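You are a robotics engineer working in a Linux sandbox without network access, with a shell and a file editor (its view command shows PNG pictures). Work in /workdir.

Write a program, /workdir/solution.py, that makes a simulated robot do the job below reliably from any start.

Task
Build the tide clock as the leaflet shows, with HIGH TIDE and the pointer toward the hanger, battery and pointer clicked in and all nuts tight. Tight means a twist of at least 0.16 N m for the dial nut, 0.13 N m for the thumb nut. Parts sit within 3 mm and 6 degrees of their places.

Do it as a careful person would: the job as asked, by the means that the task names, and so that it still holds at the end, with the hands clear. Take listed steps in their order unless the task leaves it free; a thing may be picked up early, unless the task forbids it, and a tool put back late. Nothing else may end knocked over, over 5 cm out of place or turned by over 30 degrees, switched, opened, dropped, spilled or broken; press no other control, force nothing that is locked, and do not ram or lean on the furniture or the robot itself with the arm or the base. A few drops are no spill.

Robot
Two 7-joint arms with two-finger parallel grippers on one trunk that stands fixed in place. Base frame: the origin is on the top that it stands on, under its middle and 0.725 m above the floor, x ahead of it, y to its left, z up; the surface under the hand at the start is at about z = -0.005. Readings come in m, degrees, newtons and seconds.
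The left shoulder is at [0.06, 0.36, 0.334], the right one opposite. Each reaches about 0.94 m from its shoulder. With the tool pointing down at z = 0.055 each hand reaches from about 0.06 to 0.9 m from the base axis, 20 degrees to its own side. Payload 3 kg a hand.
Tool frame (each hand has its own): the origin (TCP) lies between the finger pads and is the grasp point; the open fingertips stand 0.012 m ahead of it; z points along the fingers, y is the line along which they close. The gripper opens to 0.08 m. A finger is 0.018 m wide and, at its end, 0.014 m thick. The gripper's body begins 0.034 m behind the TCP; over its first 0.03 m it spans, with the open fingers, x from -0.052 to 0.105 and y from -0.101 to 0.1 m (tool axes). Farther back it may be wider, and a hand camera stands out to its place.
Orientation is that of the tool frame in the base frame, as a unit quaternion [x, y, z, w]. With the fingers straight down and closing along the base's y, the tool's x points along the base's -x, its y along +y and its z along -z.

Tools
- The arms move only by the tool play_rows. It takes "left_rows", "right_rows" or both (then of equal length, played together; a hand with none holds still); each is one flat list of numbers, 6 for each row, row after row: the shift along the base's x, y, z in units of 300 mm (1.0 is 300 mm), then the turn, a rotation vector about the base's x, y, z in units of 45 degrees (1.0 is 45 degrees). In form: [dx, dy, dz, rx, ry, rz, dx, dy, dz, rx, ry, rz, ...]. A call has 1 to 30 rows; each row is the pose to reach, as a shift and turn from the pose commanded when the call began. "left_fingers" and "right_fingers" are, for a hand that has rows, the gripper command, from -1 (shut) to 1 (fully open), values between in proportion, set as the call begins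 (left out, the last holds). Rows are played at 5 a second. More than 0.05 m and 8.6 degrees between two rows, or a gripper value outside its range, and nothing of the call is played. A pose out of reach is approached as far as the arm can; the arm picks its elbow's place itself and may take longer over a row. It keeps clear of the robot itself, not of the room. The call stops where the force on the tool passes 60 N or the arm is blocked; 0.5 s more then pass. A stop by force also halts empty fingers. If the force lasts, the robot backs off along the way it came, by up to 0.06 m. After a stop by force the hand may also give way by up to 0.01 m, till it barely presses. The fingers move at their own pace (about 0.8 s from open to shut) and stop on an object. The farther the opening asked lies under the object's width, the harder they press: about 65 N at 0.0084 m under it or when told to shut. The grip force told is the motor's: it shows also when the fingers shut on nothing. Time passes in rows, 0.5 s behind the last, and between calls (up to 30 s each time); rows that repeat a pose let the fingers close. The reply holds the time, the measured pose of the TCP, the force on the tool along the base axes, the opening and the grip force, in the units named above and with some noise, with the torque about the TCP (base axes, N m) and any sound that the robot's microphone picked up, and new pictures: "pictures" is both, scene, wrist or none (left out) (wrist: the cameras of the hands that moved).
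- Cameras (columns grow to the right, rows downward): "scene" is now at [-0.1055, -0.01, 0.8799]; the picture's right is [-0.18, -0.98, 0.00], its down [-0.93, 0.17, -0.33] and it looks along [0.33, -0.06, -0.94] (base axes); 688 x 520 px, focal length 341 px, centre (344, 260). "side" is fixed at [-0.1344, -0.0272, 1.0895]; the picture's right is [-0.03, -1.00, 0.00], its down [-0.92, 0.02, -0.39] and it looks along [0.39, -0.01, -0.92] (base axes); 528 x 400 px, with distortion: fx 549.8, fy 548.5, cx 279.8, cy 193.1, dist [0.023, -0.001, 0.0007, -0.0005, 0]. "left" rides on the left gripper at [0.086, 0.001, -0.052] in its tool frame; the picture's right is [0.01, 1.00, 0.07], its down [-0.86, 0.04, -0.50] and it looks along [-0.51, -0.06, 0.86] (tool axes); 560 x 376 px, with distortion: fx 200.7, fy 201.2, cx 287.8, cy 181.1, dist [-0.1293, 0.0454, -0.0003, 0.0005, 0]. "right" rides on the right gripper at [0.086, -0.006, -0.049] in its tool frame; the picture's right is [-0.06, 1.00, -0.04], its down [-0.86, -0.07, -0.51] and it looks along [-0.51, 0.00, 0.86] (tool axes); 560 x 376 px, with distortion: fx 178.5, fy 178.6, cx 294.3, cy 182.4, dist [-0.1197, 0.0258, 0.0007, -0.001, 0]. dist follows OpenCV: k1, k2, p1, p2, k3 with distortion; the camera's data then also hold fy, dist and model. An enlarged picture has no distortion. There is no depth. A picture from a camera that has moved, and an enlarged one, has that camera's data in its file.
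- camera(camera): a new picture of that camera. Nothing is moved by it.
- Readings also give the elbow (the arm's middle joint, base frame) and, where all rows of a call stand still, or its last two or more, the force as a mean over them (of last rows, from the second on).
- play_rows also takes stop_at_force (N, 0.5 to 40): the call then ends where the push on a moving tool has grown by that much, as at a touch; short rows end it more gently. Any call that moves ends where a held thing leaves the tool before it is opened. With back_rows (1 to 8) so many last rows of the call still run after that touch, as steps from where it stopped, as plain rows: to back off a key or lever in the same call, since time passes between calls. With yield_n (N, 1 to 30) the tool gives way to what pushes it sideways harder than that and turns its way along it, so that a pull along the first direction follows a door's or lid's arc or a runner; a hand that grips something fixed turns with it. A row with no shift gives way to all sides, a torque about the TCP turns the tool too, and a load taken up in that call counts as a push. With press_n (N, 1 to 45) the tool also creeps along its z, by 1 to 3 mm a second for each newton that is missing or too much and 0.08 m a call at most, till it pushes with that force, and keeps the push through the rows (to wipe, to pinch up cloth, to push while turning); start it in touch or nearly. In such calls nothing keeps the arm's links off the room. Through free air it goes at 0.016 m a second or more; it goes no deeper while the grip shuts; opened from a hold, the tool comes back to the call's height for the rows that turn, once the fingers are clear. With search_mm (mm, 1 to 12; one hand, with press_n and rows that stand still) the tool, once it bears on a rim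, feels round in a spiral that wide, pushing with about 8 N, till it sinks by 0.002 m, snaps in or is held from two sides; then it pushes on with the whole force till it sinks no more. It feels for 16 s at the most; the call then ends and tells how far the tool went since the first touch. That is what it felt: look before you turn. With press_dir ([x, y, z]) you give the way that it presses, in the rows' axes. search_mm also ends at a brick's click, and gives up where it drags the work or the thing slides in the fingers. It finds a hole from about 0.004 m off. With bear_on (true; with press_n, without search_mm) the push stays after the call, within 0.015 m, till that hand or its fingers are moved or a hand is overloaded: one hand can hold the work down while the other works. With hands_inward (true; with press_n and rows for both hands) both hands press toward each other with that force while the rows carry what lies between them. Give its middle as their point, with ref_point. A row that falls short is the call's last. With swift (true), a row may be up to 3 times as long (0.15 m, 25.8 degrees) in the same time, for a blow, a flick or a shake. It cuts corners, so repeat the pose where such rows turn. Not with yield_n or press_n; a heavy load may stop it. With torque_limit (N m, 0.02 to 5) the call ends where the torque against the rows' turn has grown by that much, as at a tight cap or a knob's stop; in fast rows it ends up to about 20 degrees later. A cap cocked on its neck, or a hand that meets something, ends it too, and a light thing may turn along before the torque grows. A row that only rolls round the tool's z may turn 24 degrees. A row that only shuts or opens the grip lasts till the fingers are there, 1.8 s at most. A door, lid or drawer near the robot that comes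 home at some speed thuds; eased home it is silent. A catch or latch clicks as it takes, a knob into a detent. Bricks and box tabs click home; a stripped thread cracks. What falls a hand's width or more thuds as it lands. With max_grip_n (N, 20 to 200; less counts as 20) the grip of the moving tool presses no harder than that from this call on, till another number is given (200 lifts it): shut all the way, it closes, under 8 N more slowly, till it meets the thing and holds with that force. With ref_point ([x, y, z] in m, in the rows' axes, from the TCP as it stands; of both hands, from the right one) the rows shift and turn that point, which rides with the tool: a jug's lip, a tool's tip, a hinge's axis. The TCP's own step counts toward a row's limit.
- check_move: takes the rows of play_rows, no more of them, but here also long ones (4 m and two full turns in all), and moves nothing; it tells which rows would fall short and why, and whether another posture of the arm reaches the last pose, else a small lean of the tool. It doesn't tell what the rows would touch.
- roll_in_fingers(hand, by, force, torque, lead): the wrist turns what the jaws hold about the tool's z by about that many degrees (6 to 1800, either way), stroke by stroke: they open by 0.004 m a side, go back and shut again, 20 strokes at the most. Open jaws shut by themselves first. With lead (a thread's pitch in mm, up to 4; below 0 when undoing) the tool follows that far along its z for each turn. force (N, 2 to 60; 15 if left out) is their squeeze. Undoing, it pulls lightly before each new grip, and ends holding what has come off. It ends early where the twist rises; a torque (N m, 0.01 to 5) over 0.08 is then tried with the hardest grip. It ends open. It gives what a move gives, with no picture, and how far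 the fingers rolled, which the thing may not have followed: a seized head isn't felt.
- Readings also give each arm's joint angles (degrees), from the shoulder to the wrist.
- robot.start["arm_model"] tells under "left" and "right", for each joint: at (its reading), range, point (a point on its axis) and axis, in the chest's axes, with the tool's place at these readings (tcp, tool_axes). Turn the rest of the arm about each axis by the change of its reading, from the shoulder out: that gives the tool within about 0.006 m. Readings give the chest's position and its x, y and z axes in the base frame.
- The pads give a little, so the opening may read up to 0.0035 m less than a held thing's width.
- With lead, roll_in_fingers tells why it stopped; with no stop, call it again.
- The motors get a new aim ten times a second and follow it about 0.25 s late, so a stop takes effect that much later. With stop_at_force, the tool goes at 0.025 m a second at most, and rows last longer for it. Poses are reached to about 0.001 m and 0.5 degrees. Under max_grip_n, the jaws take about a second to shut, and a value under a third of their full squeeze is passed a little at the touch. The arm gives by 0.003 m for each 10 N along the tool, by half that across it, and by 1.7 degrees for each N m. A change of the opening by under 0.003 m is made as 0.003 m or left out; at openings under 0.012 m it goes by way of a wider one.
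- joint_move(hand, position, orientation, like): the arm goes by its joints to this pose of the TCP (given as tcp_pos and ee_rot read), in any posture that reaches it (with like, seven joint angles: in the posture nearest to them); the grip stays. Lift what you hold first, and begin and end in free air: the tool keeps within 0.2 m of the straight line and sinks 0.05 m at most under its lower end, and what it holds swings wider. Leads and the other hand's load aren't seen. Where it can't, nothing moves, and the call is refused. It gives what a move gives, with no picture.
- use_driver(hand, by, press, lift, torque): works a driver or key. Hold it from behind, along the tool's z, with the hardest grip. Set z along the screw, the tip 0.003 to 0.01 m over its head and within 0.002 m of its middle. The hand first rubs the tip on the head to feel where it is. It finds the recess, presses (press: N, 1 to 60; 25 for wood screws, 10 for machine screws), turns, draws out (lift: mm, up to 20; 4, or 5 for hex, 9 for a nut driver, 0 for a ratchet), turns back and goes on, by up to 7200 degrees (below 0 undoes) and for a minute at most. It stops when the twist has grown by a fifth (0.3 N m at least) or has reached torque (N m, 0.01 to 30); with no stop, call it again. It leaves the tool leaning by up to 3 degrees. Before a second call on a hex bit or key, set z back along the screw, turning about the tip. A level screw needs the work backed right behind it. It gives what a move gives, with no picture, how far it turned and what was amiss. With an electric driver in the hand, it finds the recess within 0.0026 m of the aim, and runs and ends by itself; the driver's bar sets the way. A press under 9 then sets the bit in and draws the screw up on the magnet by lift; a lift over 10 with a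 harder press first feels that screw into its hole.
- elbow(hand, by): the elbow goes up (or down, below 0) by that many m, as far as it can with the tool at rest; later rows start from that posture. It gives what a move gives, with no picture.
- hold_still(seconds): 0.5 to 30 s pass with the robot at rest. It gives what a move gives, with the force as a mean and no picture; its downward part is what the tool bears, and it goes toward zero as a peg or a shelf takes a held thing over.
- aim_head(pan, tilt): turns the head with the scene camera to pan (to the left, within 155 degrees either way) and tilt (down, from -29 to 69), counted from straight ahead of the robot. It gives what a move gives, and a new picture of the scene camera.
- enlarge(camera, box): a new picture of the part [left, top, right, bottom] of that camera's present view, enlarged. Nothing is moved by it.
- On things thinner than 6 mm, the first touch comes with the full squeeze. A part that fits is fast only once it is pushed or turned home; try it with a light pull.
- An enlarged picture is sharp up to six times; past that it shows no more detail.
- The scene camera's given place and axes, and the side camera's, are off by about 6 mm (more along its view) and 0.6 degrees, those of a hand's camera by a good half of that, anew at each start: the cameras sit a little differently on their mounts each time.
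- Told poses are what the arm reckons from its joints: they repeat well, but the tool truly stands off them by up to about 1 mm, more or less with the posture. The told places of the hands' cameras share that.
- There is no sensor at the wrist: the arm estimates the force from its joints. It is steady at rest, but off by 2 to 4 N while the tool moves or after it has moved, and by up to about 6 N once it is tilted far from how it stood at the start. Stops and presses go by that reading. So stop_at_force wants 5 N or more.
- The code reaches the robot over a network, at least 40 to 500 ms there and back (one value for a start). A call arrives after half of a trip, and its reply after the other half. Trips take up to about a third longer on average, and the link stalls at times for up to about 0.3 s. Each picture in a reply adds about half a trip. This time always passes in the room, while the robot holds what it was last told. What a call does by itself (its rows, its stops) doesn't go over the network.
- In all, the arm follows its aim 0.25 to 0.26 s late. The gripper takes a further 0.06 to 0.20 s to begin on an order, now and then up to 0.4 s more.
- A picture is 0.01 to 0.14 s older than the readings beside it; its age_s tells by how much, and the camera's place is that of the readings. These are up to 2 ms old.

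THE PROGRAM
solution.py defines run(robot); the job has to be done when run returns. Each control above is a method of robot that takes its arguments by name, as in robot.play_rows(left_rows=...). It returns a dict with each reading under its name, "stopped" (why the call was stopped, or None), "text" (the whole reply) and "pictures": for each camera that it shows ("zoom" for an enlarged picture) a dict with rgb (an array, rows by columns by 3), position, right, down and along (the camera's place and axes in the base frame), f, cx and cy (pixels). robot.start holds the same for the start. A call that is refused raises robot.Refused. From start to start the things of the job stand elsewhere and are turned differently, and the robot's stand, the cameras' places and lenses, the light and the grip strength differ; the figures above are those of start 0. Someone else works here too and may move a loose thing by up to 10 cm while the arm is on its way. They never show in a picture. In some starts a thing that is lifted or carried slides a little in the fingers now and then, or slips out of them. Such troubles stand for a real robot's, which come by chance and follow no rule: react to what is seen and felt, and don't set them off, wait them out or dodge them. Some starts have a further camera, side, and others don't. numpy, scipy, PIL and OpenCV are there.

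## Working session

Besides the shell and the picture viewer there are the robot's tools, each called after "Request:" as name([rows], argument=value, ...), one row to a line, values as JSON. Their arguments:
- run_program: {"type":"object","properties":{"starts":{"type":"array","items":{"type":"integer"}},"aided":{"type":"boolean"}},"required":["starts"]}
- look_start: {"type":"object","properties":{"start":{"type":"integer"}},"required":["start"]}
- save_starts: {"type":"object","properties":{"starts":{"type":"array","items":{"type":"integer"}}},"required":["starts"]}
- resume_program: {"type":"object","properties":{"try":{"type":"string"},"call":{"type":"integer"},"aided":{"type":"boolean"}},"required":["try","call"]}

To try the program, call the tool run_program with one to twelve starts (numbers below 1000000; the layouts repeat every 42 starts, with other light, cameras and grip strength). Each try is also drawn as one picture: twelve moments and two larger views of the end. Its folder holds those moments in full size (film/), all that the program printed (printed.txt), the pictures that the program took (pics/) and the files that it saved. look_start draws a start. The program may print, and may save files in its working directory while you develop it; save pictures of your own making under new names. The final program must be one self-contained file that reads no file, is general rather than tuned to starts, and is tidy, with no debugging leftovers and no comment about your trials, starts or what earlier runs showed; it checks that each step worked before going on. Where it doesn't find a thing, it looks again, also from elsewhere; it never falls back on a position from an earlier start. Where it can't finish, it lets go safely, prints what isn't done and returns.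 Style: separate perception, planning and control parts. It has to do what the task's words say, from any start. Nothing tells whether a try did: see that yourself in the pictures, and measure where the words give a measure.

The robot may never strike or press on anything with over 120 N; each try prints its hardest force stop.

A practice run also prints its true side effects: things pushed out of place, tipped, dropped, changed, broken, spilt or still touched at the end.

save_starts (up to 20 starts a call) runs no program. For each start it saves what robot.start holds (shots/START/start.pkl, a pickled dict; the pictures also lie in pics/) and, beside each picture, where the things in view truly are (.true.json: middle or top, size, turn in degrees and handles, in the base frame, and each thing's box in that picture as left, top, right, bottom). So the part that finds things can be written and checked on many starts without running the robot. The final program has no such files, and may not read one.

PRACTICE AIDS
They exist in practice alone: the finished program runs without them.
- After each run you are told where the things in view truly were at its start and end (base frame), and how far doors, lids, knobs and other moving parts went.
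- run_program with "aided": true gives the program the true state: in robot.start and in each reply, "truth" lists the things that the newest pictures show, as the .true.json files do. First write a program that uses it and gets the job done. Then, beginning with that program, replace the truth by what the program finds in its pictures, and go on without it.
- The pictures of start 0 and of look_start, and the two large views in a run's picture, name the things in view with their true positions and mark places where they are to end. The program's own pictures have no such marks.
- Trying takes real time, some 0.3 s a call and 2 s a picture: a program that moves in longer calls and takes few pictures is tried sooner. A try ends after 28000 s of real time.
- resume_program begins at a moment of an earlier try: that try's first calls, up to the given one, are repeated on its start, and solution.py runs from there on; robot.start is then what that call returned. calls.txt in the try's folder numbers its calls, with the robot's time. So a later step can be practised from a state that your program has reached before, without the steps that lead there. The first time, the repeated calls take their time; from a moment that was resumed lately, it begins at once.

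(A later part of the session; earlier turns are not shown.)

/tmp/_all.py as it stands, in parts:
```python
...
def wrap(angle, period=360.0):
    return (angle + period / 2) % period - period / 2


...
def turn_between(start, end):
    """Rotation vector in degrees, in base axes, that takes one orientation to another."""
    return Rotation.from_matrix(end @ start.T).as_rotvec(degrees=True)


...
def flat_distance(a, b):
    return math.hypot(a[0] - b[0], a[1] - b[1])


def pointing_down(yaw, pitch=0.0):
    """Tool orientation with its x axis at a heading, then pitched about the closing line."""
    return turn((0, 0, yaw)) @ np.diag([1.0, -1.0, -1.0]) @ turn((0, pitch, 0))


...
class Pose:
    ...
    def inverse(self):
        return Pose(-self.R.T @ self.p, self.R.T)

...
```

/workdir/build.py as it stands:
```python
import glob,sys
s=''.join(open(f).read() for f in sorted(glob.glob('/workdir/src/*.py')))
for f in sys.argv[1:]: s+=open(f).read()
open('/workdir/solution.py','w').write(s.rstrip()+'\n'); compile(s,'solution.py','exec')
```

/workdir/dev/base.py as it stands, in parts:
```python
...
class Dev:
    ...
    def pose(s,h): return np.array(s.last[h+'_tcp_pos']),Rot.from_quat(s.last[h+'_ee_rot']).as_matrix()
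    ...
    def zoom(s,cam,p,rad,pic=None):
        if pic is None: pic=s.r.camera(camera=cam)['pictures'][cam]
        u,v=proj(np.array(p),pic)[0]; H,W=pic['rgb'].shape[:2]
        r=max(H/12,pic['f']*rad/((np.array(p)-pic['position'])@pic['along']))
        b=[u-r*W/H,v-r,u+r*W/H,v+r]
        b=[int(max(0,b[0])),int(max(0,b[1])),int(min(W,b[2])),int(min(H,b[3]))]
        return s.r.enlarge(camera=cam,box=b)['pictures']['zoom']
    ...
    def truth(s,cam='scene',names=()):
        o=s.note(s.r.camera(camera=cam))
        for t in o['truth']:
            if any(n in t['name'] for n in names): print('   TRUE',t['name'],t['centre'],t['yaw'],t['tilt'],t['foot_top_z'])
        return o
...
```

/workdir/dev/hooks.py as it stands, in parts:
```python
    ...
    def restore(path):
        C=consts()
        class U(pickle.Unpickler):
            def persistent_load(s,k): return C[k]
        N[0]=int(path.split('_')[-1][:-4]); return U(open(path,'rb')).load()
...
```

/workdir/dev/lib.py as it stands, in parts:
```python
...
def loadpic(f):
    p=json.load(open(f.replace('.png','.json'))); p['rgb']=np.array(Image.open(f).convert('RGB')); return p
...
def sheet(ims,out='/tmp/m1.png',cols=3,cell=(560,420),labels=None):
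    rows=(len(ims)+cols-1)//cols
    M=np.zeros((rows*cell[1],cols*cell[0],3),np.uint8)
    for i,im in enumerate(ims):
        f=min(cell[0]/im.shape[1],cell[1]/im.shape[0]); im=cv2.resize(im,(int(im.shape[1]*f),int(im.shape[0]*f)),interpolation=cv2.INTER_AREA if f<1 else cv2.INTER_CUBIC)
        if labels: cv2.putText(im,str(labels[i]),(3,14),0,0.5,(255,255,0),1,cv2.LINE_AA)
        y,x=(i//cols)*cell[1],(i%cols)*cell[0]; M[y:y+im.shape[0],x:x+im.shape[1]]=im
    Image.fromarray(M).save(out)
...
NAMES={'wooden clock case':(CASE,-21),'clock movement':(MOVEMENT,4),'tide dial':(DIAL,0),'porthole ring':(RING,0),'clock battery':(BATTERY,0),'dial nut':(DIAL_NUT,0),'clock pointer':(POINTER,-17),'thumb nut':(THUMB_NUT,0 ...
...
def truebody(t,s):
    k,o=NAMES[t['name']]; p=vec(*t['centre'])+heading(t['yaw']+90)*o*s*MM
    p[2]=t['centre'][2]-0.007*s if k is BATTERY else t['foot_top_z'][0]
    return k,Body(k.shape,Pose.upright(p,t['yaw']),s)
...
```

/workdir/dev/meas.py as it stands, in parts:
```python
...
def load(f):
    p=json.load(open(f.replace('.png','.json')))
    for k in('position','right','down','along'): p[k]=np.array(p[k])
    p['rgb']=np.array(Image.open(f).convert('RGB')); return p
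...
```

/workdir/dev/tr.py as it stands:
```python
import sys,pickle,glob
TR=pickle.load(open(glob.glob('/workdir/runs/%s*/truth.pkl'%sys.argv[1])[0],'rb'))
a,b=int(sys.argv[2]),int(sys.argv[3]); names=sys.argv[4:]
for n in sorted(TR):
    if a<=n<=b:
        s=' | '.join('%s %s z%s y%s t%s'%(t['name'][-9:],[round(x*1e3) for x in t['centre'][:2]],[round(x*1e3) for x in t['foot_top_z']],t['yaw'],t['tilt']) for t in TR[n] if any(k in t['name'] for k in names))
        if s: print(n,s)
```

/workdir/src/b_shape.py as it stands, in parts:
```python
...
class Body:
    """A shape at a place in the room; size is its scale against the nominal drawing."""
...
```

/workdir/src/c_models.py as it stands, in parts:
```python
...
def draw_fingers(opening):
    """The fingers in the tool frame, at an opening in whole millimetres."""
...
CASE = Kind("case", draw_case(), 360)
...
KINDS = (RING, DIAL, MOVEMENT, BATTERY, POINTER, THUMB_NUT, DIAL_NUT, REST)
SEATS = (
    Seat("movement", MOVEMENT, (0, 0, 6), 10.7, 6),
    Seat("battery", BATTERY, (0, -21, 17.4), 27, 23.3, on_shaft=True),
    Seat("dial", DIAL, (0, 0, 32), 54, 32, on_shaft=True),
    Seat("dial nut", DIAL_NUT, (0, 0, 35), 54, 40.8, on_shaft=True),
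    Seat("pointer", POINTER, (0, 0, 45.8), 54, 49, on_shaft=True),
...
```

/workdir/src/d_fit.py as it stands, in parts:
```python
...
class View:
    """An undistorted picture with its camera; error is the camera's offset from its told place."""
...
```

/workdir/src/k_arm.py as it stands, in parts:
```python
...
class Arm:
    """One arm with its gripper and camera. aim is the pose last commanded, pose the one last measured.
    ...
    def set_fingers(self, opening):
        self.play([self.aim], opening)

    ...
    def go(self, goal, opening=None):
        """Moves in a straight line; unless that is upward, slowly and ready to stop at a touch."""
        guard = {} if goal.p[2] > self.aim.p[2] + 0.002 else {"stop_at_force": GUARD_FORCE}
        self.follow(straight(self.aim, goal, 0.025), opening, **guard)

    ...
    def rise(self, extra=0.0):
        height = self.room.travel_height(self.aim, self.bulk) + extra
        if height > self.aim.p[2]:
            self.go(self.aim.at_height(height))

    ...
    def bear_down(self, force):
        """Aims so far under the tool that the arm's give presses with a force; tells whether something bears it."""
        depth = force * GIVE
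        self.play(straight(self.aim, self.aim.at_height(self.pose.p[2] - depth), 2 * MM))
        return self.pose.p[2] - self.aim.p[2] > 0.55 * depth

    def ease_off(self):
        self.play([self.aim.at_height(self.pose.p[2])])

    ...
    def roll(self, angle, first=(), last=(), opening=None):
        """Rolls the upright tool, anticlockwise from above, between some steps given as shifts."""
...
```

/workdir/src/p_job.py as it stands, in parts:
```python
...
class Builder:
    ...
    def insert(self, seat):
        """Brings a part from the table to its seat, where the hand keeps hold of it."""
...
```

```bash
cd /workdir && tail -3 runs/028_start2/calls.txt | cut -c1-150; grep -n "^ *48[0-9]\b" runs/028_start2/calls.txt | cut -c1-150; ls runs/028_start2/pics | tail -5; cat dev/lib.py; cat dev/t10.py
```

```text
559 757.7 s elbow
560 759.5 s play_rows
561 761.0 s joint_move
480:480 616.8 s play_rows
481:481 616.9 s enlarge
482:482 620.6 s play_rows
483:483 624.4 s play_rows
484:484 624.4 s enlarge
485:485 628.1 s play_rows
486:486 631.9 s play_rows
487:487 632.0 s enlarge
488:488 635.7 s play_rows
489:489 639.6 s play_rows
589_zoom.png
592_zoom.json
592_zoom.png
601_zoom.json
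601_zoom.png
import glob,json,sys,os
_src=''.join(open(f).read() for f in sorted(glob.glob('/workdir/src/*.py')))
open('/tmp/_all.py','w').write(_src)
exec(compile(_src,'/tmp/_all.py','exec'))
from PIL import Image
np.set_printoptions(precision=4,suppress=True,linewidth=160)
def loadpic(f):
    p=json.load(open(f.replace('.png','.json'))); p['rgb']=np.array(Image.open(f).convert('RGB')); return p
def LV(run,n,err=np.zeros(6)):
    return View(loadpic(glob.glob(f'/workdir/runs/{run:03d}_*/pics/{n:03d}_zoom.png')[0]),err)
def overlay(body,view,screens=(),k=2,reach=0.3,crop=True):
    im=cv2.resize(view.rgb,None,fx=k,fy=k,interpolation=cv2.INTER_CUBIC)
    P=[]
    for b in (body if isinstance(body,list) else [body]):
        t=Trace(b,view,screens)
        if not len(t.index): continue
        o,w=t.nearest_edges(reach*MM)
        for p,q in zip(t.pixels,w):
            c=((p+0.5)*k-0.5); P.append(c)
            cv2.circle(im,(int(c[0]*16),int(c[1]*16)),20,(0,255,0) if q>0.4 else (255,0,255),-1,cv2.LINE_AA,4)
    if crop and P:
        P=np.array(P);a=np.maximum(P.min(0)-30,0).astype(int);b=(P.max(0)+30).astype(int)
        im=im[a[1]:b[1],a[0]:b[0]]
    return im
def sheet(ims,out='/tmp/m1.png',cols=3,cell=(560,420),labels=None):
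    rows=(len(ims)+cols-1)//cols
    M=np.zeros((rows*cell[1],cols*cell[0],3),np.uint8)
    for i,im in enumerate(ims):
        f=min(cell[0]/im.shape[1],cell[1]/im.shape[0]); im=cv2.resize(im,(int(im.shape[1]*f),int(im.shape[0]*f)),interpolation=cv2.INTER_AREA if f<1 else cv2.INTER_CUBIC)
        if labels: cv2.putText(im,str(labels[i]),(3,14),0,0.5,(255,255,0),1,cv2.LINE_AA)
        y,x=(i//cols)*cell[1],(i%cols)*cell[0]; M[y:y+im.shape[0],x:x+im.shape[1]]=im
    Image.fromarray(M).save(out)
def refine_shape(make,params,sets,fixed=(),reach=(0.8,0.5,0.4,0.3,0.3),free=freedom(0.01,0.003,0,5),prior=1.0):
    """sets: list of [body, views, screens]; solves the drawing's dimensions together with the poses"""
    from scipy.optimize import least_squares
    names=[k for k in params if k not in fixed]; params=dict(params); p0=dict(params)
    act=np.flatnonzero(free)
    for r in reach:
        sh=make(**params); obs=[]
        for i,S in enumerate(sets):
            S[0]=Body(sh,S[0].pose,S[0].size)
            for v in S[1]:
                t=Trace(S[0],v,S[2] if len(S)>2 else ())
                if not len(t.index): continue
                o,w=t.nearest_edges(r*MM); obs.append((i,t,o,w))
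        def unpack(x):
            P=dict(params); P.update({k:params[k]+x[j] for j,k in enumerate(names)})
            sh=make(**P); B=[]
            for i,S in enumerate(sets):
                st=np.zeros(7); st[act]=x[len(names)+i*len(act):][:len(act)]*free[act]*0.1
                B.append(Body(sh,S[0].pose,S[0].size).nudged(st))
            return P,B
        def res(x):
            P,B=unpack(x); out=[np.array([(P[k]-p0[k])/prior for k in names]),x[len(names):]*0.1]
            for i,t,o,w in obs:
                b=B[i]; px=t.view.project(b.to_room(b.shape.outline(b.to_drawing(t.view.pose.p))[t.index]))
                out.append((((px-t.pixels)*t.across).sum(1)-o)*np.sqrt(w))
            return np.concatenate(out)
        sol=least_squares(res,np.zeros(len(names)+len(sets)*len(act)),loss='soft_l1',f_scale=0.5,max_nfev=8,diff_step=None)
        params,B=unpack(sol.x)
        for S,b in zip(sets,B): S[0]=b
    print({k:round(float(v),2) for k,v in params.items()},'trust %.2f'%np.concatenate([o[3] for o in obs]).mean(),'rms %.2f'%np.sqrt(np.mean(sol.fun**2)))
    return params
import pickle
NAMES={'wooden clock case':(CASE,-21),'clock movement':(MOVEMENT,4),'tide dial':(DIAL,0),'porthole ring':(RING,0),'clock battery':(BATTERY,0),'dial nut':(DIAL_NUT,0),'clock pointer':(POINTER,-17),'thumb nut':(THUMB_NUT,0)}
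SC=np.load('/workdir/dev/scales.npy')
def truebody(t,s):
    k,o=NAMES[t['name']]; p=vec(*t['centre'])+heading(t['yaw']+90)*o*s*MM
    p[2]=t['centre'][2]-0.007*s if k is BATTERY else t['foot_top_z'][0]
    return k,Body(k.shape,Pose.upright(p,t['yaw']),s)
def zooms(d): return [View(loadpic(f),np.zeros(6)) for f in sorted(glob.glob(d+'/pics/*zoom.png'))]
from t9 import *
import inspect
E2=vec(-.0005,-.0006,-.008,.15,-.38,-.05)
def mov(hx=28.6,yc=-4,z0=0.4,h=10.3,rb=8,zb=26.5,ru=4,zu=37.2,zv=38,rp=2,rt=1.6,zp=48,c0=25.7,c1=28.3,cy=6,cz=20,yb=-21):
    s = Shape().box((-hx+0.3, yc-hx+0.3, 0), (hx-0.3, yc+hx-0.3, h-0.1))
    s.tube(0, rb-.2, 0, zb).rod((0, 0, 12), (0, 0, 25), rb, 6).circle(rb, zb, 24).circle(rb,h+0.4,16)
    s.tube(0, ru-.3, 0, zu).rod((0, 0, 27), (0, 0, 37), ru, 10, "shaft").circle(ru, zb, 16, tag="shaft")
    s.tube(0, rp-.3, 0, zp-1).rod((0, 0, 39), (0, 0, 47), rp, 8, "shaft").circle(rp, zv, 12, tag="shaft").circle(rt,zp,12)
    for a in SIDES:
        for z in (z0, h):
            s.line((a * hx, -31, z), (a * hx, 23, z), 14).line((-27, a * hx + yc, z), (27, a * hx + yc, z), 14)
        s.box((a * (c0+.2), yb-cy+.2, 10), (a * (c1-.2), yb+cy-.2, cz-.1))
        for x in (c0,c1): s.line((a * x, -26, cz), (a * x, -16, cz), 6)
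        for y in (yb-cy,yb+cy): s.line((a * 26.2, y, cz), (a * 27.8, y, cz), 2)
        for b in SIDES: s.box((a * 14, b * 7.4 - 21, 10), (a * 20, b * 10.3 - 21, 18))
    return s
k,b=[t for t in T if t[0] is MOVEMENT][0]
V=views(b)[1:]; b=b.at(b.pose.at_height(F.body.pose.p[2])); b=fit(search(b,V[1],0.004),V,freedom(.01,.0,0,3),reach=(2,1.5,1,.5)).body
V2=[LV(24,n,E2) for n in (45,50)]; V3=[LV(24,n,E2) for n in (69,93)]
S=[[b,V],[Body(MOVEMENT.shape,Pose.upright((.312,.0988,-.0078),-59),.9745),V2],[Body(MOVEMENT.shape,Pose.upright((.3889,-.0574,-.002),-133.3),.9745),V3[:1]]]
refine_shape(mov,{k:v.default for k,v in inspect.signature(mov).parameters.items()},S,fixed=('zp',),free=freedom(.01,.001,0,3))
ims=[]
for b,V in S:
    print(b.pose.p,b.pose.yaw)
    for v in V:
        F=fit(b,[v],freedom(yaw=3)); print('   ',(F.body.pose.p-b.pose.p)*1e3,F.score())
        ims.append(overlay(b,v))
sheet(ims,cols=3,cell=(560,480))
```

```bash
cd /workdir && cat > dev/x_exp1.py <<'E'
def run(robot):
    import sys; sys.path.insert(0,'/workdir/dev')
    import hooks
    def main(robot):
        B,seat=restore('/workdir/runs/028_start2/state_448.pkl'); arm=B.arms['right']; arm.read(robot.start)
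        arm.aim=Pose(arm.pose.p,pointing_down(arm.pose.yaw)); out=open('exp.txt','w',buffering=1)
        last={}; _read=Arm.read
        def read(s,r): last.update(r); _read(s,r)
        Arm.read=read
        def say(tag):
            T=last['truth']; c=[t for t in T if 'case' in t['name']][0]; n=min([t for t in T if 'thumb' in t['name']],key=lambda t:flat_distance(t['centre'],arm.pose.p))
            e=turn_between(arm.aim.R,arm.pose.R)
            out.write('%-9s dp %s de %s F %s T %s w%.1f case %d rel %d q7 %s\n'%(tag,np.round((arm.pose.p-arm.aim.p)*1e3,1),np.round(e,2),last['right_ft_force'],last['right_ft_torque'],arm.opening*1e3,c['yaw'],wrap(n['yaw']-c['yaw']),last['right_joint angles'][6])+'')
        def hold(s): arm.read(robot.hold_still(seconds=s)); say('hold')
        arm.roll(270,first=[np.zeros(3)]*2,opening=0.028); say('back'); hold(1); hold(2)
        for k in range(4): arm.roll(-0.5); say('air.5')
        z=arm.aim.p[2]
        for P,n in ((40,11),(50,2),(25,1)):
            arm.set_fingers(0); say('shut'); arm.bear_down(P); say('press%d'%P)
            for k in range(n): arm.roll(-15); say('step')
            hold(1); hold(2)
            arm.ease_off(); say('ease'); arm.set_fingers(0.028); say('open'); hold(1)
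            arm.set_fingers(0); say('shut'); arm.bear_down(P); say('press'); hold(1)
            for k in range(5): arm.roll(-0.5); say('micro')
            hold(2)
            for k in range(5): arm.roll(0.5); say('unmicro')
            arm.ease_off(); say('ease'); arm.set_fingers(0.028); say('open')
        arm.set_fingers(0); arm.bear_down(50); say('press')
        for k in range(5): arm.roll(10); say('undo')
        arm.ease_off(); arm.set_fingers(0.028); arm.rise(0.05)
    hooks.go(globals(),robot,main)
E
python build.py dev/x_exp1.py
```

```text
(no output)
```

Request:
resume_program(try="028_start2", call=489, aided=true)

```text
start 2: the program ran to its end; ended at 751 s after 100 calls; force stops 0; side effects: none; picture: runs/029_start2/film.png
truly, at the start (base frame, m): wooden clock case middle [0.404, -0.071, 0.024], turned -134.0 degrees; clock movement middle [0.309, 0.097, 0.016], turned -59.0 degrees; tide dial middle [0.352, 0.239, -0.002], turned -94.0 degrees; porthole ring middle [0.431, -0.289, 0.001], turned 33.0 degrees; clock battery middle [0.165, 0.15, -0.001], turned -54.0 degrees; dial nut middle [0.309, -0.362, -0.004], turned -18.0 degrees; clock pointer middle [0.255, -0.187, -0.002], turned -139.0 degrees; thumb nut middle [0.249, 0.019, -0.002], turned -95.0 degrees; thumb nut middle [0.208, -0.102, -0.002], turned -155.0 degrees; leaflet middle [0.643, 0.037, 0.13], turned -82.0 degrees
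truly, at the end (base frame, m): wooden clock case middle [0.378, 0.064, 0.024], turned -97.0 degrees; clock movement middle [0.353, 0.067, 0.022], turned -97.0 degrees; tide dial middle [0.357, 0.067, 0.03], turned -97.0 degrees; porthole ring middle [0.357, 0.066, 0.035], turned 83.0 degrees; clock battery middle [0.337, 0.07, 0.017], turned -97.0 degrees; dial nut middle [0.357, 0.067, 0.032], turned -96.0 degrees; clock pointer middle [0.374, 0.065, 0.044], turned -97.0 degrees; thumb nut middle [0.349, 0.0, 0.05], turned -83.0 degrees; thumb nut middle [0.208, -0.102, -0.002], turned -155.0 degrees; leaflet middle [0.643, 0.037, 0.13], turned -82.0 degrees
```

```bash
cd /workdir; cat runs/029_start2/exp.txt | sed 's/  */ /g' | cut -c1-130
```

```text
back dp [-0.5 -0.1 0.2] de [0.07 0.14 0.73] F [0.6, -1.3, -1.5] T [0.15, 0.04, 0.16] w28.1 case -38 rel 119 q7 -126.8
hold dp [-0.3 -0.1 0.1] de [-0.04 0.11 0.25] F [0.8, -1.4, -1.3] T [0.19, 0.06, 0.16] w28.1 case -38 rel 119 q7 -126.4
hold dp [-0.3 -0.1 0.1] de [-0.04 0.11 0.25] F [0.7, -1.4, -1.4] T [0.18, 0.05, 0.16] w28.1 case -38 rel 119 q7 -126.4
air.5 dp [-0.3 -0.1 0. ] de [0.07 0.14 0.14] F [0.6, -0.9, -1.3] T [0.12, 0.02, 0.15] w28.1 case -38 rel 119 q7 -125.9
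air.5 dp [-0.3 -0.1 0. ] de [0.07 0.14 0.17] F [1.5, -0.6, -1.7] T [0.09, 0.12, 0.15] w28.1 case -38 rel 119 q7 -125.4
air.5 dp [-0.4 -0.1 0. ] de [0.08 0.14 0.05] F [1.4, -0.6, -1.4] T [0.09, 0.12, 0.17] w28.1 case -38 rel 119 q7 -125.0
air.5 dp [-0.4 -0.1 -0.1] de [0.08 0.14 0.08] F [2.0, -0.6, -1.0] T [0.1, 0.2, 0.16] w28.1 case -38 rel 119 q7 -124.5
shut dp [-0.4 -0.2 -0.1] de [0.08 0.14 0.08] F [2.1, -0.3, -1.0] T [0.06, 0.18, 0.16] w18.1 case -38 rel 119 q7 -124.5
press40 dp [ 0. -0.1 11.9] de [0.11 0.03 0.19] F [-3.0, -10.8, 36.3] T [0.02, 0.36, 0.15] w18.1 case -38 rel 119 q7 -124.5
step dp [ 0.1 0.1 11.8] de [ 0.06 -0.34 0.23] F [-3.4, -9.9, 37.8] T [-0.01, 0.11, 0.25] w18.1 case -38 rel 103 q7 -110.6
step dp [ 0.4 0.4 11.7] de [ 0.13 -0.34 0.47] F [-5.3, -10.3, 37.6] T [-0.13, -0.06, 0.28] w18.1 case -38 rel 89 q7 -97.4
step dp [ 0.3 0.5 11.5] de [-0.03 -0.34 0.45] F [-5.2, -11.5, 37.6] T [0.09, 0.15, 0.2] w18.1 case -38 rel 74 q7 -84.0
step dp [ 0.4 0.6 11.4] de [ 0.03 -0.36 0.6 ] F [-4.3, -7.5, 31.0] T [0.09, -0.06, 0.31] w18.1 case -38 rel 59 q7 -71.0
step dp [ 0.5 0.7 11.4] de [-0.12 -0.32 0.76] F [-4.2, -7.6, 31.7] T [0.04, 0.23, 0.33] w18.1 case -38 rel 44 q7 -58.1
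step dp [ 0.3 0.8 11.3] de [ 0.09 -0.31 0.56] F [-3.1, -8.0, 32.2] T [-0.05, 0.24, 0.41] w18.1 case -38 rel 29 q7 -44.7
step dp [ 0.4 0.9 11.3] de [ 0.12 -0.23 0.7 ] F [-2.1, -8.0, 32.8] T [0.23, 0.1, 0.35] w18.1 case -39 rel 15 q7 -31.9
step dp [ 0.3 1.3 11.3] de [ 0.18 -0.48 0.78] F [-3.7, -6.1, 32.7] T [0.12, 0.36, 0.25] w18.1 case -45 rel 6 q7 -18.7
step dp [ 0.3 2.2 11.2] de [ 0.44 -0.53 0.61] F [-2.9, -4.7, 29.6] T [0.19, 0.23, 0.22] w18.1 case -59 rel 5 q7 -5.6
step dp [ 0.3 2.9 11. ] de [ 0.44 -0.27 0.84] F [-5.0, -2.5, 28.2] T [0.32, 0.29, 0.24] w18.1 case -72 rel 3 q7 6.5
step dp [ 0.5 3.6 11. ] de [ 0.45 -0.43 0.7 ] F [-2.0, 0.9, 25.8] T [-0.08, 0.09, 0.06] w18.1 case -86 rel 2 q7 19.6
hold dp [ 0.5 3.7 11. ] de [ 0.45 -0.43 0.44] F [-3.7, 0.2, 26.8] T [0.07, 0.06, 0.06] w18.1 case -86 rel 2 q7 20.0
hold dp [ 0.6 3.6 11. ] de [ 0.29 -0.37 0.29] F [-3.1, 0.4, 25.9] T [-0.02, 0.05, 0.1] w18.1 case -86 rel 2 q7 20.0
ease dp [ 0.1 0.2 -0.1] de [-0.11 -0.3 0.03] F [2.7, 0.2, 0.3] T [0.17, -0.03, 0.0] w18.1 case -87 rel 2 q7 20.0
open dp [-0.1 -0.3 -0.2] de [-0.11 -0.3 0.18] F [0.4, -1.3, 0.5] T [0.19, 0.03, 0.06] w28.1 case -87 rel 3 q7 19.9
hold dp [ 0. -0.3 -0.2] de [-0.11 -0.3 0.18] F [0.3, -1.3, 0.5] T [0.18, 0.03, 0.05] w28.1 case -87 rel 3 q7 19.9
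shut dp [ 0. -0.3 -0.2] de [-0.06 -0.15 0.18] F [0.9, -1.7, 0.6] T [0.16, 0.01, 0.09] w18.1 case -87 rel 3 q7 19.8
press dp [ 0. -0.2 12. ] de [-0.07 -0.41 0.29] F [-7.2, -11.0, 33.4] T [0.0, 0.15, 0.26] w18.1 case -87 rel 3 q7 19.9
hold dp [ 0.1 -0.1 11.9] de [-0.02 -0.51 0.29] F [-7.5, -10.6, 35.2] T [0.13, 0.22, 0.06] w18.1 case -87 rel 3 q7 20.1
micro dp [ 0.2 0. 11.9] de [-0.01 -0.26 0.43] F [-8.1, -12.0, 35.2] T [0.18, 0.04, 0.15] w18.1 case -87 rel 2 q7 20.0
micro dp [ 0.3 0. 11.9] de [ 0.14 -0.31 0.67] F [-6.3, -9.5, 31.6] T [0.02, 0.12, 0.12] w18.1 case -87 rel 2 q7 20.2
micro dp [ 0.3 0.1 11.8] de [ 0.03 -0.36 0.51] F [-4.6, -11.5, 32.5] T [0.08, 0.05, 0.24] w18.1 case -87 rel 1 q7 21.2
micro dp [ 0.4 0.2 11.8] de [ 0.14 -0.32 0.54] F [-5.1, -10.9, 32.0] T [0.11, 0.02, 0.16] w18.1 case -87 rel 1 q7 21.2
micro dp [ 0.4 0.2 11.7] de [ 0.18 -0.42 0.27] F [-4.6, -11.4, 34.2] T [0.1, 0.16, 0.23] w18.1 case -87 rel 0 q7 22.0
hold dp [ 0.6 0.4 11.7] de [-0.01 -0.26 0.27] F [-5.4, -9.6, 33.8] T [0.25, 0.05, 0.14] w18.1 case -86 rel -1 q7 21.9
unmicro dp [ 0.6 0.4 11.6] de [ 0.23 -0.53 0.29] F [-5.3, -8.4, 34.7] T [0.15, 0.18, 0.07] w18.1 case -86 rel -1 q7 21.7
unmicro dp [ 0.6 0.6 11.7] de [ 0.14 -0.31 0.3 ] F [-5.6, -8.1, 34.2] T [0.29, 0.1, 0.12] w18.1 case -86 rel 0 q7 21.0
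unmicro dp [ 0.6 0.7 11.7] de [ 0.14 -0.31 -0.1 ] F [-6.3, -9.4, 35.7] T [0.31, 0.11, 0.22] w18.1 case -86 rel 0 q7 20.9
unmicro dp [ 0.6 0.7 11.6] de [ 0.29 -0.37 0.02] F [-3.5, -6.9, 31.1] T [0.03, 0.05, 0.11] w18.1 case -86 rel 0 q7 20.6
unmicro dp [ 0.7 0.8 11.6] de [ 0.14 -0.31 0.03] F [-6.5, -8.9, 35.3] T [0.24, 0.03, 0.14] w18.1 case -86 rel 1 q7 19.9
ease dp [0.2 0.5 0. ] de [ 0.05 -0.1 0.03] F [1.7, 1.1, 1.1] T [0.23, -0.09, 0.09] w18.1 case -87 rel 2 q7 19.8
open dp [-0.8 -0.7 0. ] de [ 0.05 -0.1 0.03] F [0.1, -1.3, 1.1] T [0.27, 0.01, 0.11] w28.1 case -87 rel 2 q7 19.8
shut dp [-0.8 -0.7 0. ] de [-0.06 -0.15 0.14] F [0.4, -1.2, 1.1] T [0.28, 0.06, 0.13] w18.1 case -87 rel 2 q7 19.8
press50 dp [-0.3 -0.4 14.9] de [ 0.14 -0.31 0.14] F [-9.2, -13.1, 42.6] T [0.16, 0.13, 0.17] w18.1 case -87 rel 2 q7 20.0
step dp [ 0.2 0. 14.1] de [-0.04 -0.25 0.81] F [-7.8, -14.2, 40.7] T [0.37, 0.1, 0.32] w18.1 case -87 rel -10 q7 32.3
step dp [ 0.5 0.5 13.9] de [ 0.04 -0.23 1.04] F [-7.7, -11.3, 39.3] T [0.04, 0.22, 0.54] w18.3 case -88 rel -23 q7 44.4
hold dp [ 0.4 0.7 14. ] de [ 0.15 -0.21 0.81] F [-6.5, -9.7, 35.8] T [0.02, 0.27, 0.33] w18.1 case -88 rel -24 q7 44.6
hold dp [ 0.6 0.9 13.9] de [ 0.15 -0.21 0.7 ] F [-5.1, -7.9, 33.5] T [-0.02, 0.23, 0.32] w18.1 case -88 rel -24 q7 44.7
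ease dp [-0.1 0.4 0. ] de [ 0.13 -0.09 0.45] F [1.2, 0.9, 0.0] T [0.16, -0.01, 0.16] w18.1 case -89 rel -24 q7 44.8
open dp [ 0.1 -0.7 0.1] de [-0.34 -0.06 0.45] F [0.5, -0.6, 0.3] T [0.05, 0.03, 0.15] w28.2 case -89 rel -24 q7 45.1
hold dp [ 0.2 -0.7 0.1] de [-0.34 -0.06 0.45] F [0.5, -0.8, 0.2] T [0.07, 0.03, 0.15] w28.2 case -89 rel -24 q7 45.1
shut dp [-0.1 0.5 -0.2] de [-0.34 -0.06 0.45] F [1.4, -1.9, 0.9] T [0.02, 0.02, 0.2] w18.1 case -89 rel -24 q7 45.1
press dp [-0.1 0.5 14.9] de [-0.08 -0.24 0.45] F [-8.7, -13.4, 41.8] T [0.02, 0.25, 0.39] w18.1 case -89 rel -24 q7 45.2
hold dp [ 0.1 0.7 14.7] de [-0.06 -0.36 0.45] F [-8.0, -13.1, 41.3] T [0.06, 0.12, 0.25] w18.1 case -89 rel -24 q7 45.3
micro dp [ 0.2 0.7 14.7] de [ 0.15 -0.21 0.73] F [-6.2, -10.7, 40.1] T [0.07, 0.03, 0.27] w18.1 case -89 rel -25 q7 45.1
micro dp [ 0.2 0.8 14.6] de [ 0.07 -0.45 0.64] F [-5.0, -11.5, 38.7] T [0.1, 0.12, 0.42] w18.1 case -89 rel -25 q7 46.1
micro dp [ 0.3 0.8 14.5] de [ 0.28 -0.3 0.56] F [-5.5, -11.0, 38.6] T [0.05, 0.1, 0.43] w18.1 case -89 rel -26 q7 46.2
micro dp [ 0.3 0.9 14.5] de [ 0.05 -0.34 0.61] F [-5.6, -11.7, 37.7] T [0.11, -0.09, 0.43] w18.1 case -89 rel -26 q7 46.7
micro dp [ 0.5 0.9 14.7] de [ 0.16 -0.32 0.75] F [-6.2, -12.4, 39.8] T [0.17, -0.01, 0.35] w18.1 case -89 rel -27 q7 46.9
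hold dp [ 0.6 1.1 14.6] de [ 0.03 -0.23 0.75] F [-6.0, -12.0, 39.8] T [0.19, 0.08, 0.37] w18.1 case -89 rel -27 q7 46.9
unmicro dp [ 0.6 1.1 14.6] de [ 0.03 -0.23 0.25] F [-5.5, -11.5, 39.4] T [0.15, 0.01, 0.28] w18.1 case -89 rel -27 q7 46.9
unmicro dp [ 0.7 1.2 14.5] de [ 0.18 -0.44 0.22] F [-5.8, -12.5, 37.9] T [0.22, -0.1, 0.33] w18.1 case -89 rel -27 q7 46.8
unmicro dp [ 0.7 1.3 14.4] de [ 0.05 -0.34 0.3 ] F [-5.2, -10.9, 35.3] T [0.09, -0.06, 0.22] w18.1 case -89 rel -26 q7 46.3
unmicro dp [ 0.8 1.3 14.3] de [ 0.26 -0.19 0.26] F [-5.9, -10.2, 37.3] T [0.11, -0.07, 0.18] w18.1 case -89 rel -26 q7 45.5
unmicro dp [ 0.9 1.3 14.3] de [ 0.25 -0.08 -0.11] F [-6.1, -9.8, 36.6] T [0.14, -0.07, 0.23] w18.1 case -89 rel -26 q7 45.3
ease dp [ 0. 0. -0.3] de [ 0.13 -0.09 -0.11] F [1.0, 0.5, 0.7] T [0.36, -0.16, 0.23] w18.1 case -89 rel -26 q7 45.2
open dp [-0.3 -0.5 -0.8] de [-0.13 0.09 0.34] F [0.5, -1.2, 0.0] T [0.19, -0.06, 0.34] w28.1 case -89 rel -26 q7 44.9
shut dp [-0.2 -0.5 0.3] de [-0.13 0.09 0.34] F [1.1, -2.3, 0.8] T [0.11, -0.08, 0.28] w18.1 case -89 rel -26 q7 44.8
press25 dp [-0.1 -0.5 7.5] de [-0.13 0.09 0.45] F [-3.4, -6.9, 19.1] T [0.11, 0.05, 0.26] w18.1 case -89 rel -26 q7 44.8
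step dp [0.3 1.3 7.4] de [ 0.01 -0.23 0.82] F [-0.7, -2.3, 20.0] T [-0.13, 0.33, 0.28] w18.1 case -103 rel -26 q7 57.4
hold dp [0.4 1.3 7.4] de [ 0.01 -0.23 0.59] F [-1.7, -2.4, 21.3] T [-0.04, 0.28, 0.21] w18.1 case -103 rel -26 q7 57.5
hold dp [0.4 1.3 7.4] de [ 0.01 -0.23 0.59] F [-1.3, -3.6, 21.5] T [-0.18, 0.21, 0.25] w18.1 case -103 rel -26 q7 57.6
ease dp [-0.3 0. -0.1] de [ 0.01 -0.23 0.36] F [2.7, 1.4, 1.1] T [-0.04, 0.11, 0.19] w18.1 case -103 rel -27 q7 57.7
open dp [-0.3 -0.1 -0.1] de [ 0.01 -0.23 0.36] F [2.0, -0.6, 0.5] T [0.02, 0.1, 0.17] w28.1 case -103 rel -26 q7 57.7
hold dp [-0.3 -0.1 -0.1] de [ 0.01 -0.23 0.36] F [1.9, -0.8, 0.5] T [0.03, 0.1, 0.17] w28.1 case -103 rel -26 q7 57.7
shut dp [-0.3 -0.1 -0.1] de [ 0.01 -0.23 0.36] F [1.7, -0.8, 1.5] T [-0.15, 0.11, 0.25] w18.1 case -103 rel -26 q7 57.6
press dp [-0.3 -0.1 7.5] de [ 0.01 -0.23 0.47] F [-4.5, -8.1, 25.6] T [-0.03, 0.27, 0.22] w18.1 case -103 rel -26 q7 59.0
hold dp [-0.2 0. 7.5] de [ 0.01 -0.23 0.59] F [-3.0, -6.8, 22.2] T [-0.12, 0.23, 0.26] w18.1 case -103 rel -26 q7 58.9
micro dp [-0.2 0. 7.5] de [ 0.01 -0.23 0.51] F [-3.2, -7.1, 23.2] T [-0.05, 0.25, 0.45] w18.1 case -103 rel -27 q7 59.4
micro dp [-0.1 0.1 7.5] de [ 0.01 -0.23 0.67] F [-3.4, -6.8, 22.7] T [0.06, 0.22, 0.28] w18.1 case -103 rel -27 q7 59.7
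micro dp [-0.1 0.1 7.5] de [ 0. -0.23 0.59] F [-2.9, -7.2, 22.5] T [-0.06, 0.26, 0.32] w18.1 case -103 rel -28 q7 60.2
micro dp [-0.1 0.2 7.5] de [ 0. -0.11 0.64] F [-2.8, -7.1, 22.3] T [-0.04, 0.33, 0.26] w18.1 case -103 rel -28 q7 60.5
micro dp [-0.1 0.2 7.4] de [ 0. -0.11 0.56] F [-3.1, -7.9, 23.4] T [-0.05, 0.36, 0.41] w18.1 case -103 rel -29 q7 60.9
hold dp [0. 0.3 7.4] de [ 0. -0.23 0.22] F [-2.8, -8.0, 22.2] T [-0.09, 0.21, 0.21] w18.1 case -103 rel -29 q7 61.3
unmicro dp [0. 0.3 7.4] de [-0.11 -0.23 0.18] F [-2.3, -6.8, 21.0] T [-0.12, 0.22, 0.06] w18.1 case -103 rel -29 q7 61.0
unmicro dp [0.1 0.4 7.4] de [-0.11 -0.23 0.25] F [-3.8, -8.2, 23.4] T [-0.01, 0.2, 0.13] w18.1 case -103 rel -28 q7 60.7
unmicro dp [0.1 0.4 7.4] de [-0.11 -0.12 0.21] F [-3.8, -7.6, 21.4] T [-0.06, 0.06, 0.12] w18.1 case -103 rel -28 q7 60.0
unmicro dp [0.1 0.4 7.4] de [ 0. -0.11 0.05] F [-3.0, -6.8, 21.9] T [-0.09, 0.35, 0.11] w18.1 case -103 rel -28 q7 59.6
unmicro dp [0.2 0.5 7.4] de [-0.11 -0.23 0.13] F [-2.9, -6.8, 20.6] T [-0.07, 0.3, 0.06] w18.1 case -103 rel -27 q7 59.3
ease dp [-0.2 0.1 0. ] de [-0.11 -0.23 0.13] F [3.2, 0.0, -1.0] T [0.03, 0.14, 0.11] w18.1 case -103 rel -27 q7 59.2
open dp [-0.2 0. -0.1] de [-0.11 -0.12 0.13] F [2.3, -1.2, -0.9] T [0.06, 0.16, 0.15] w28.1 case -103 rel -27 q7 59.2
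press dp [-0.1 0.1 14.9] de [ 0.01 -0.34 0.36] F [-6.9, -12.5, 38.4] T [-0.07, 0.33, 0.2] w18.1 case -103 rel -27 q7 59.2
undo dp [ 1.8 1.8 14.4] de [ 0.17 -0.44 -0.33] F [-2.8, -7.8, 36.9] T [0.07, 0.11, -0.2] w18.1 case -98 rel -25 q7 51.3
undo dp [ 1.8 2. 14.2] de [ 0.18 -0.31 -0.46] F [-2.9, -7.3, 34.7] T [0.07, 0.32, -0.12] w18.1 case -98 rel -16 q7 42.9
undo dp [ 1.8 2.1 14.3] de [ 0.1 -0.33 -0.28] F [-4.1, -8.5, 37.3] T [0.14, 0.13, -0.1] w18.1 case -97 rel -7 q7 34.4
undo dp [ 1.8 2.3 14.2] de [ 0.11 -0.57 -0.1 ] F [-3.7, -8.5, 37.2] T [0.23, 0.16, -0.12] w18.1 case -97 rel 3 q7 26.0
undo dp [ 1.9 2.3 14.4] de [ 0.21 -0.66 -0.41] F [-4.2, -7.7, 36.7] T [0.12, -0.01, 0.12] w18.1 case -97 rel 13 q7 17.7
```

```bash
cd /workdir
ls runs/028_start12/ov_* | tail -40 | xargs -n1 basename | tr '\n' ' '; ls runs/028_start2/ov_* | sed -n 38,62p | xargs -n1 basename | tr '\n' ' '; grep "calib " runs/028_start*/log.txt | cut -c1-140; python -c "
import numpy as np; print(np.load('dev/scales.npy')[[2,3,11,12]])"
```

```text
ov_185_gauge_nut.jpg ov_188_gauge_nut.jpg ov_191_gauge_nut.jpg ov_194_gauge_nut.jpg ov_197_gauge_nut.jpg ov_200_gauge_nut.jpg ov_205_watch_turning.jpg ov_211_inspect.jpg ov_211_track_clock.jpg ov_212_inspect.jpg ov_218_find_again.jpg ov_227_find_again.jpg ov_227_triangulate.jpg ov_232_triangulate.jpg ov_257_find_again.jpg ov_257_triangulate.jpg ov_262_triangulate.jpg ov_269_track_clock.jpg ov_270_line_up.jpg ov_297_inspect.jpg ov_297_track_clock.jpg ov_298_inspect.jpg ov_302_find_again.jpg ov_302_triangulate.jpg ov_307_triangulate.jpg ov_314_track_clock.jpg ov_315_line_up.jpg ov_323_inspect.jpg ov_323_track_clock.jpg ov_324_inspect.jpg ov_328_find_again.jpg ov_328_triangulate.jpg ov_334_triangulate.jpg ov_362_find_again.jpg ov_362_triangulate.jpg ov_367_triangulate.jpg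 ov_374_track_clock.jpg ov_377_find_again.jpg ov_380_track_clock.jpg ov_381_line_up.jpg ov_177_track_clock.jpg ov_178_line_up.jpg ov_185_inspect.jpg ov_185_track_clock.jpg ov_186_inspect.jpg ov_193_calibrate.jpg ov_193_find_again.jpg ov_196_calibrate.jpg ov_196_find_again.jpg ov_199_calibrate.jpg ov_199_find_again.jpg ov_202_calibrate.jpg ov_202_find_again.jpg ov_211_calibrate.jpg ov_215_find_again.jpg ov_215_triangulate.jpg ov_220_triangulate.jpg ov_227_track_clock.jpg ov_228_line_up.jpg ov_235_gauge_nut.jpg ov_238_gauge_nut.jpg ov_241_gauge_nut.jpg ov_244_gauge_nut.jpg ov_247_gauge_nut.jpg ov_250_gauge_nut.jpg runs/028_start11/log.txt: 37   64   calib right [-0.7 0.2 -1.2] [-0.46 -0.71  0.1 ] size1.0717 level-9.2 ['0.92', '0.92', '0.85', '0.84', '0
runs/028_start11/log.txt: 84  135   calib left [0.8 0.1 1.5] [ 0.12 -0.09 -0.08] size1.0716 level-9.7 ['0.76', '0.81', '0.76', '0.76', '0.76
runs/028_start12/log.txt: 36   71   calib left [0.9 -1.9 -7.4] [-0.25  0.09  0.27] size0.9913 level-6.0 ['0.90', '0.88', '0.88', '0.90', '0.
runs/028_start12/log.txt: 86  163   calib right [-4.2 -0.8 -2.0] [ 0.28  0.14 -0.15] size0.9904 level-6.3 ['0.76', '0.73', '0.73', '0.81', '
runs/028_start2/log.txt: 36   55   calib right [-0.5 -1.0 -8.5] [ 0.02 -0.36 -0.19] size0.9768 level-7.7 ['0.86', '0.89', '0.83', '0.88', '0
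runs/028_start2/log.txt:211  276   calib left [-3.0 0.8 -0.2] [-0.41  0.29 -0.39] size0.9793 level-8.7 ['0.82', '0.82', '0.75', '0.77', '0.7
runs/028_start3/log.txt: 37   65   calib right [1.1 0.9 -7.0] [ 0.63 -0.42  0.55] size1.0423 level-6.9 ['0.88', '0.90', '0.88', '0.90', '0.9
runs/028_start3/log.txt:167  247   calib left [0.0 0.0 0.0] [0. 0. 0.] size1.0423 level-6.9 ['0.68', '0.68', '0.57', '0.55', '0.60', '0.67',
runs/028_start3/log.txt:200  299   calib left [0.0 0.0 0.0] [0. 0. 0.] size1.0423 level-6.9 ['0.69', '0.68', '0.56', '0.53', '0.58', '0.68',
runs/028_start3/log.txt:233  354   calib left [0.0 0.0 0.0] [0. 0. 0.] size1.0423 level-6.9 ['0.68', '0.68', '0.57', '0.56', '0.60', '0.67',
[0.97492215 1.04459285 1.07300191 0.99170635]
```

```bash
cd /workdir && cat > dev/st.py <<'E'
from lib import *
def consts():
    G=globals(); C={'robot':None}
    for k,o in G.items():
        if isinstance(o,type): C[k]=o
    for k in (CASE,*KINDS): C['kind '+k.name]=k; C['shape '+k.name]=k.shape
    for s in SEATS: C['seat '+s.name]=s
    return C
def restore(run,n):
    C=consts()
    class U(pickle.Unpickler):
        def persistent_load(s,k): return C[k]
    return U(open(f'/workdir/runs/{run}/state_{n}.pkl','rb')).load()
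def pics(run):
    """my call number -> (camera, file)"""
    ns=[(int(l.split()[0]),l.split()[-1]) for l in open(f'/workdir/runs/{run}/log.txt') if '. enlarge' in l]
    fs=sorted(glob.glob(f'/workdir/runs/{run}/pics/*zoom.png'),key=lambda f:int(os.path.basename(f).split('_')[0]))
    assert len(ns)==len(fs),(len(ns),len(fs))
    return {n:(c,f) for (n,c),f in zip(ns,fs)}
def getview(run,n,B):
    c,f=pics(run)[n]; cam=B.lookout.head if c=='scene' else B.arms[c].camera
    v=View(loadpic(f),cam.error); v.n=n
    v.tool=v.told@cam.mount.inverse(); v.screens=[]
    if c!='scene':
        w=[float(l.split(' w')[1].split()[0]) for l in open(f'/workdir/runs/{run}/log.txt') if ' Tz ' in l and int(l.split()[0])<n and l.split()[4]==c[0]][-1]
        v.screens=[Body(draw_fingers(round(w)),v.tool)]
    return v
def truths(run,n,s):
    T=pickle.load(open(f'/workdir/runs/{run}/truth.pkl','rb'))[n]
    return [truebody(t,s) for t in T if t['name'] in NAMES]
E
cat > dev/t11.py <<'E'
from st import *
B,_=restore('028_start12',356)
V=[getview('028_start12',n,B) for n in (302,307,323,377)]
B2,_=restore('028_start2',541)
V+=[getview('028_start2',n,B2) for n in (464,544)]
sheet([v.rgb for v in V],cols=3,cell=(640,440))
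E
cd dev && python t11.py
```

```text
(no output)
```

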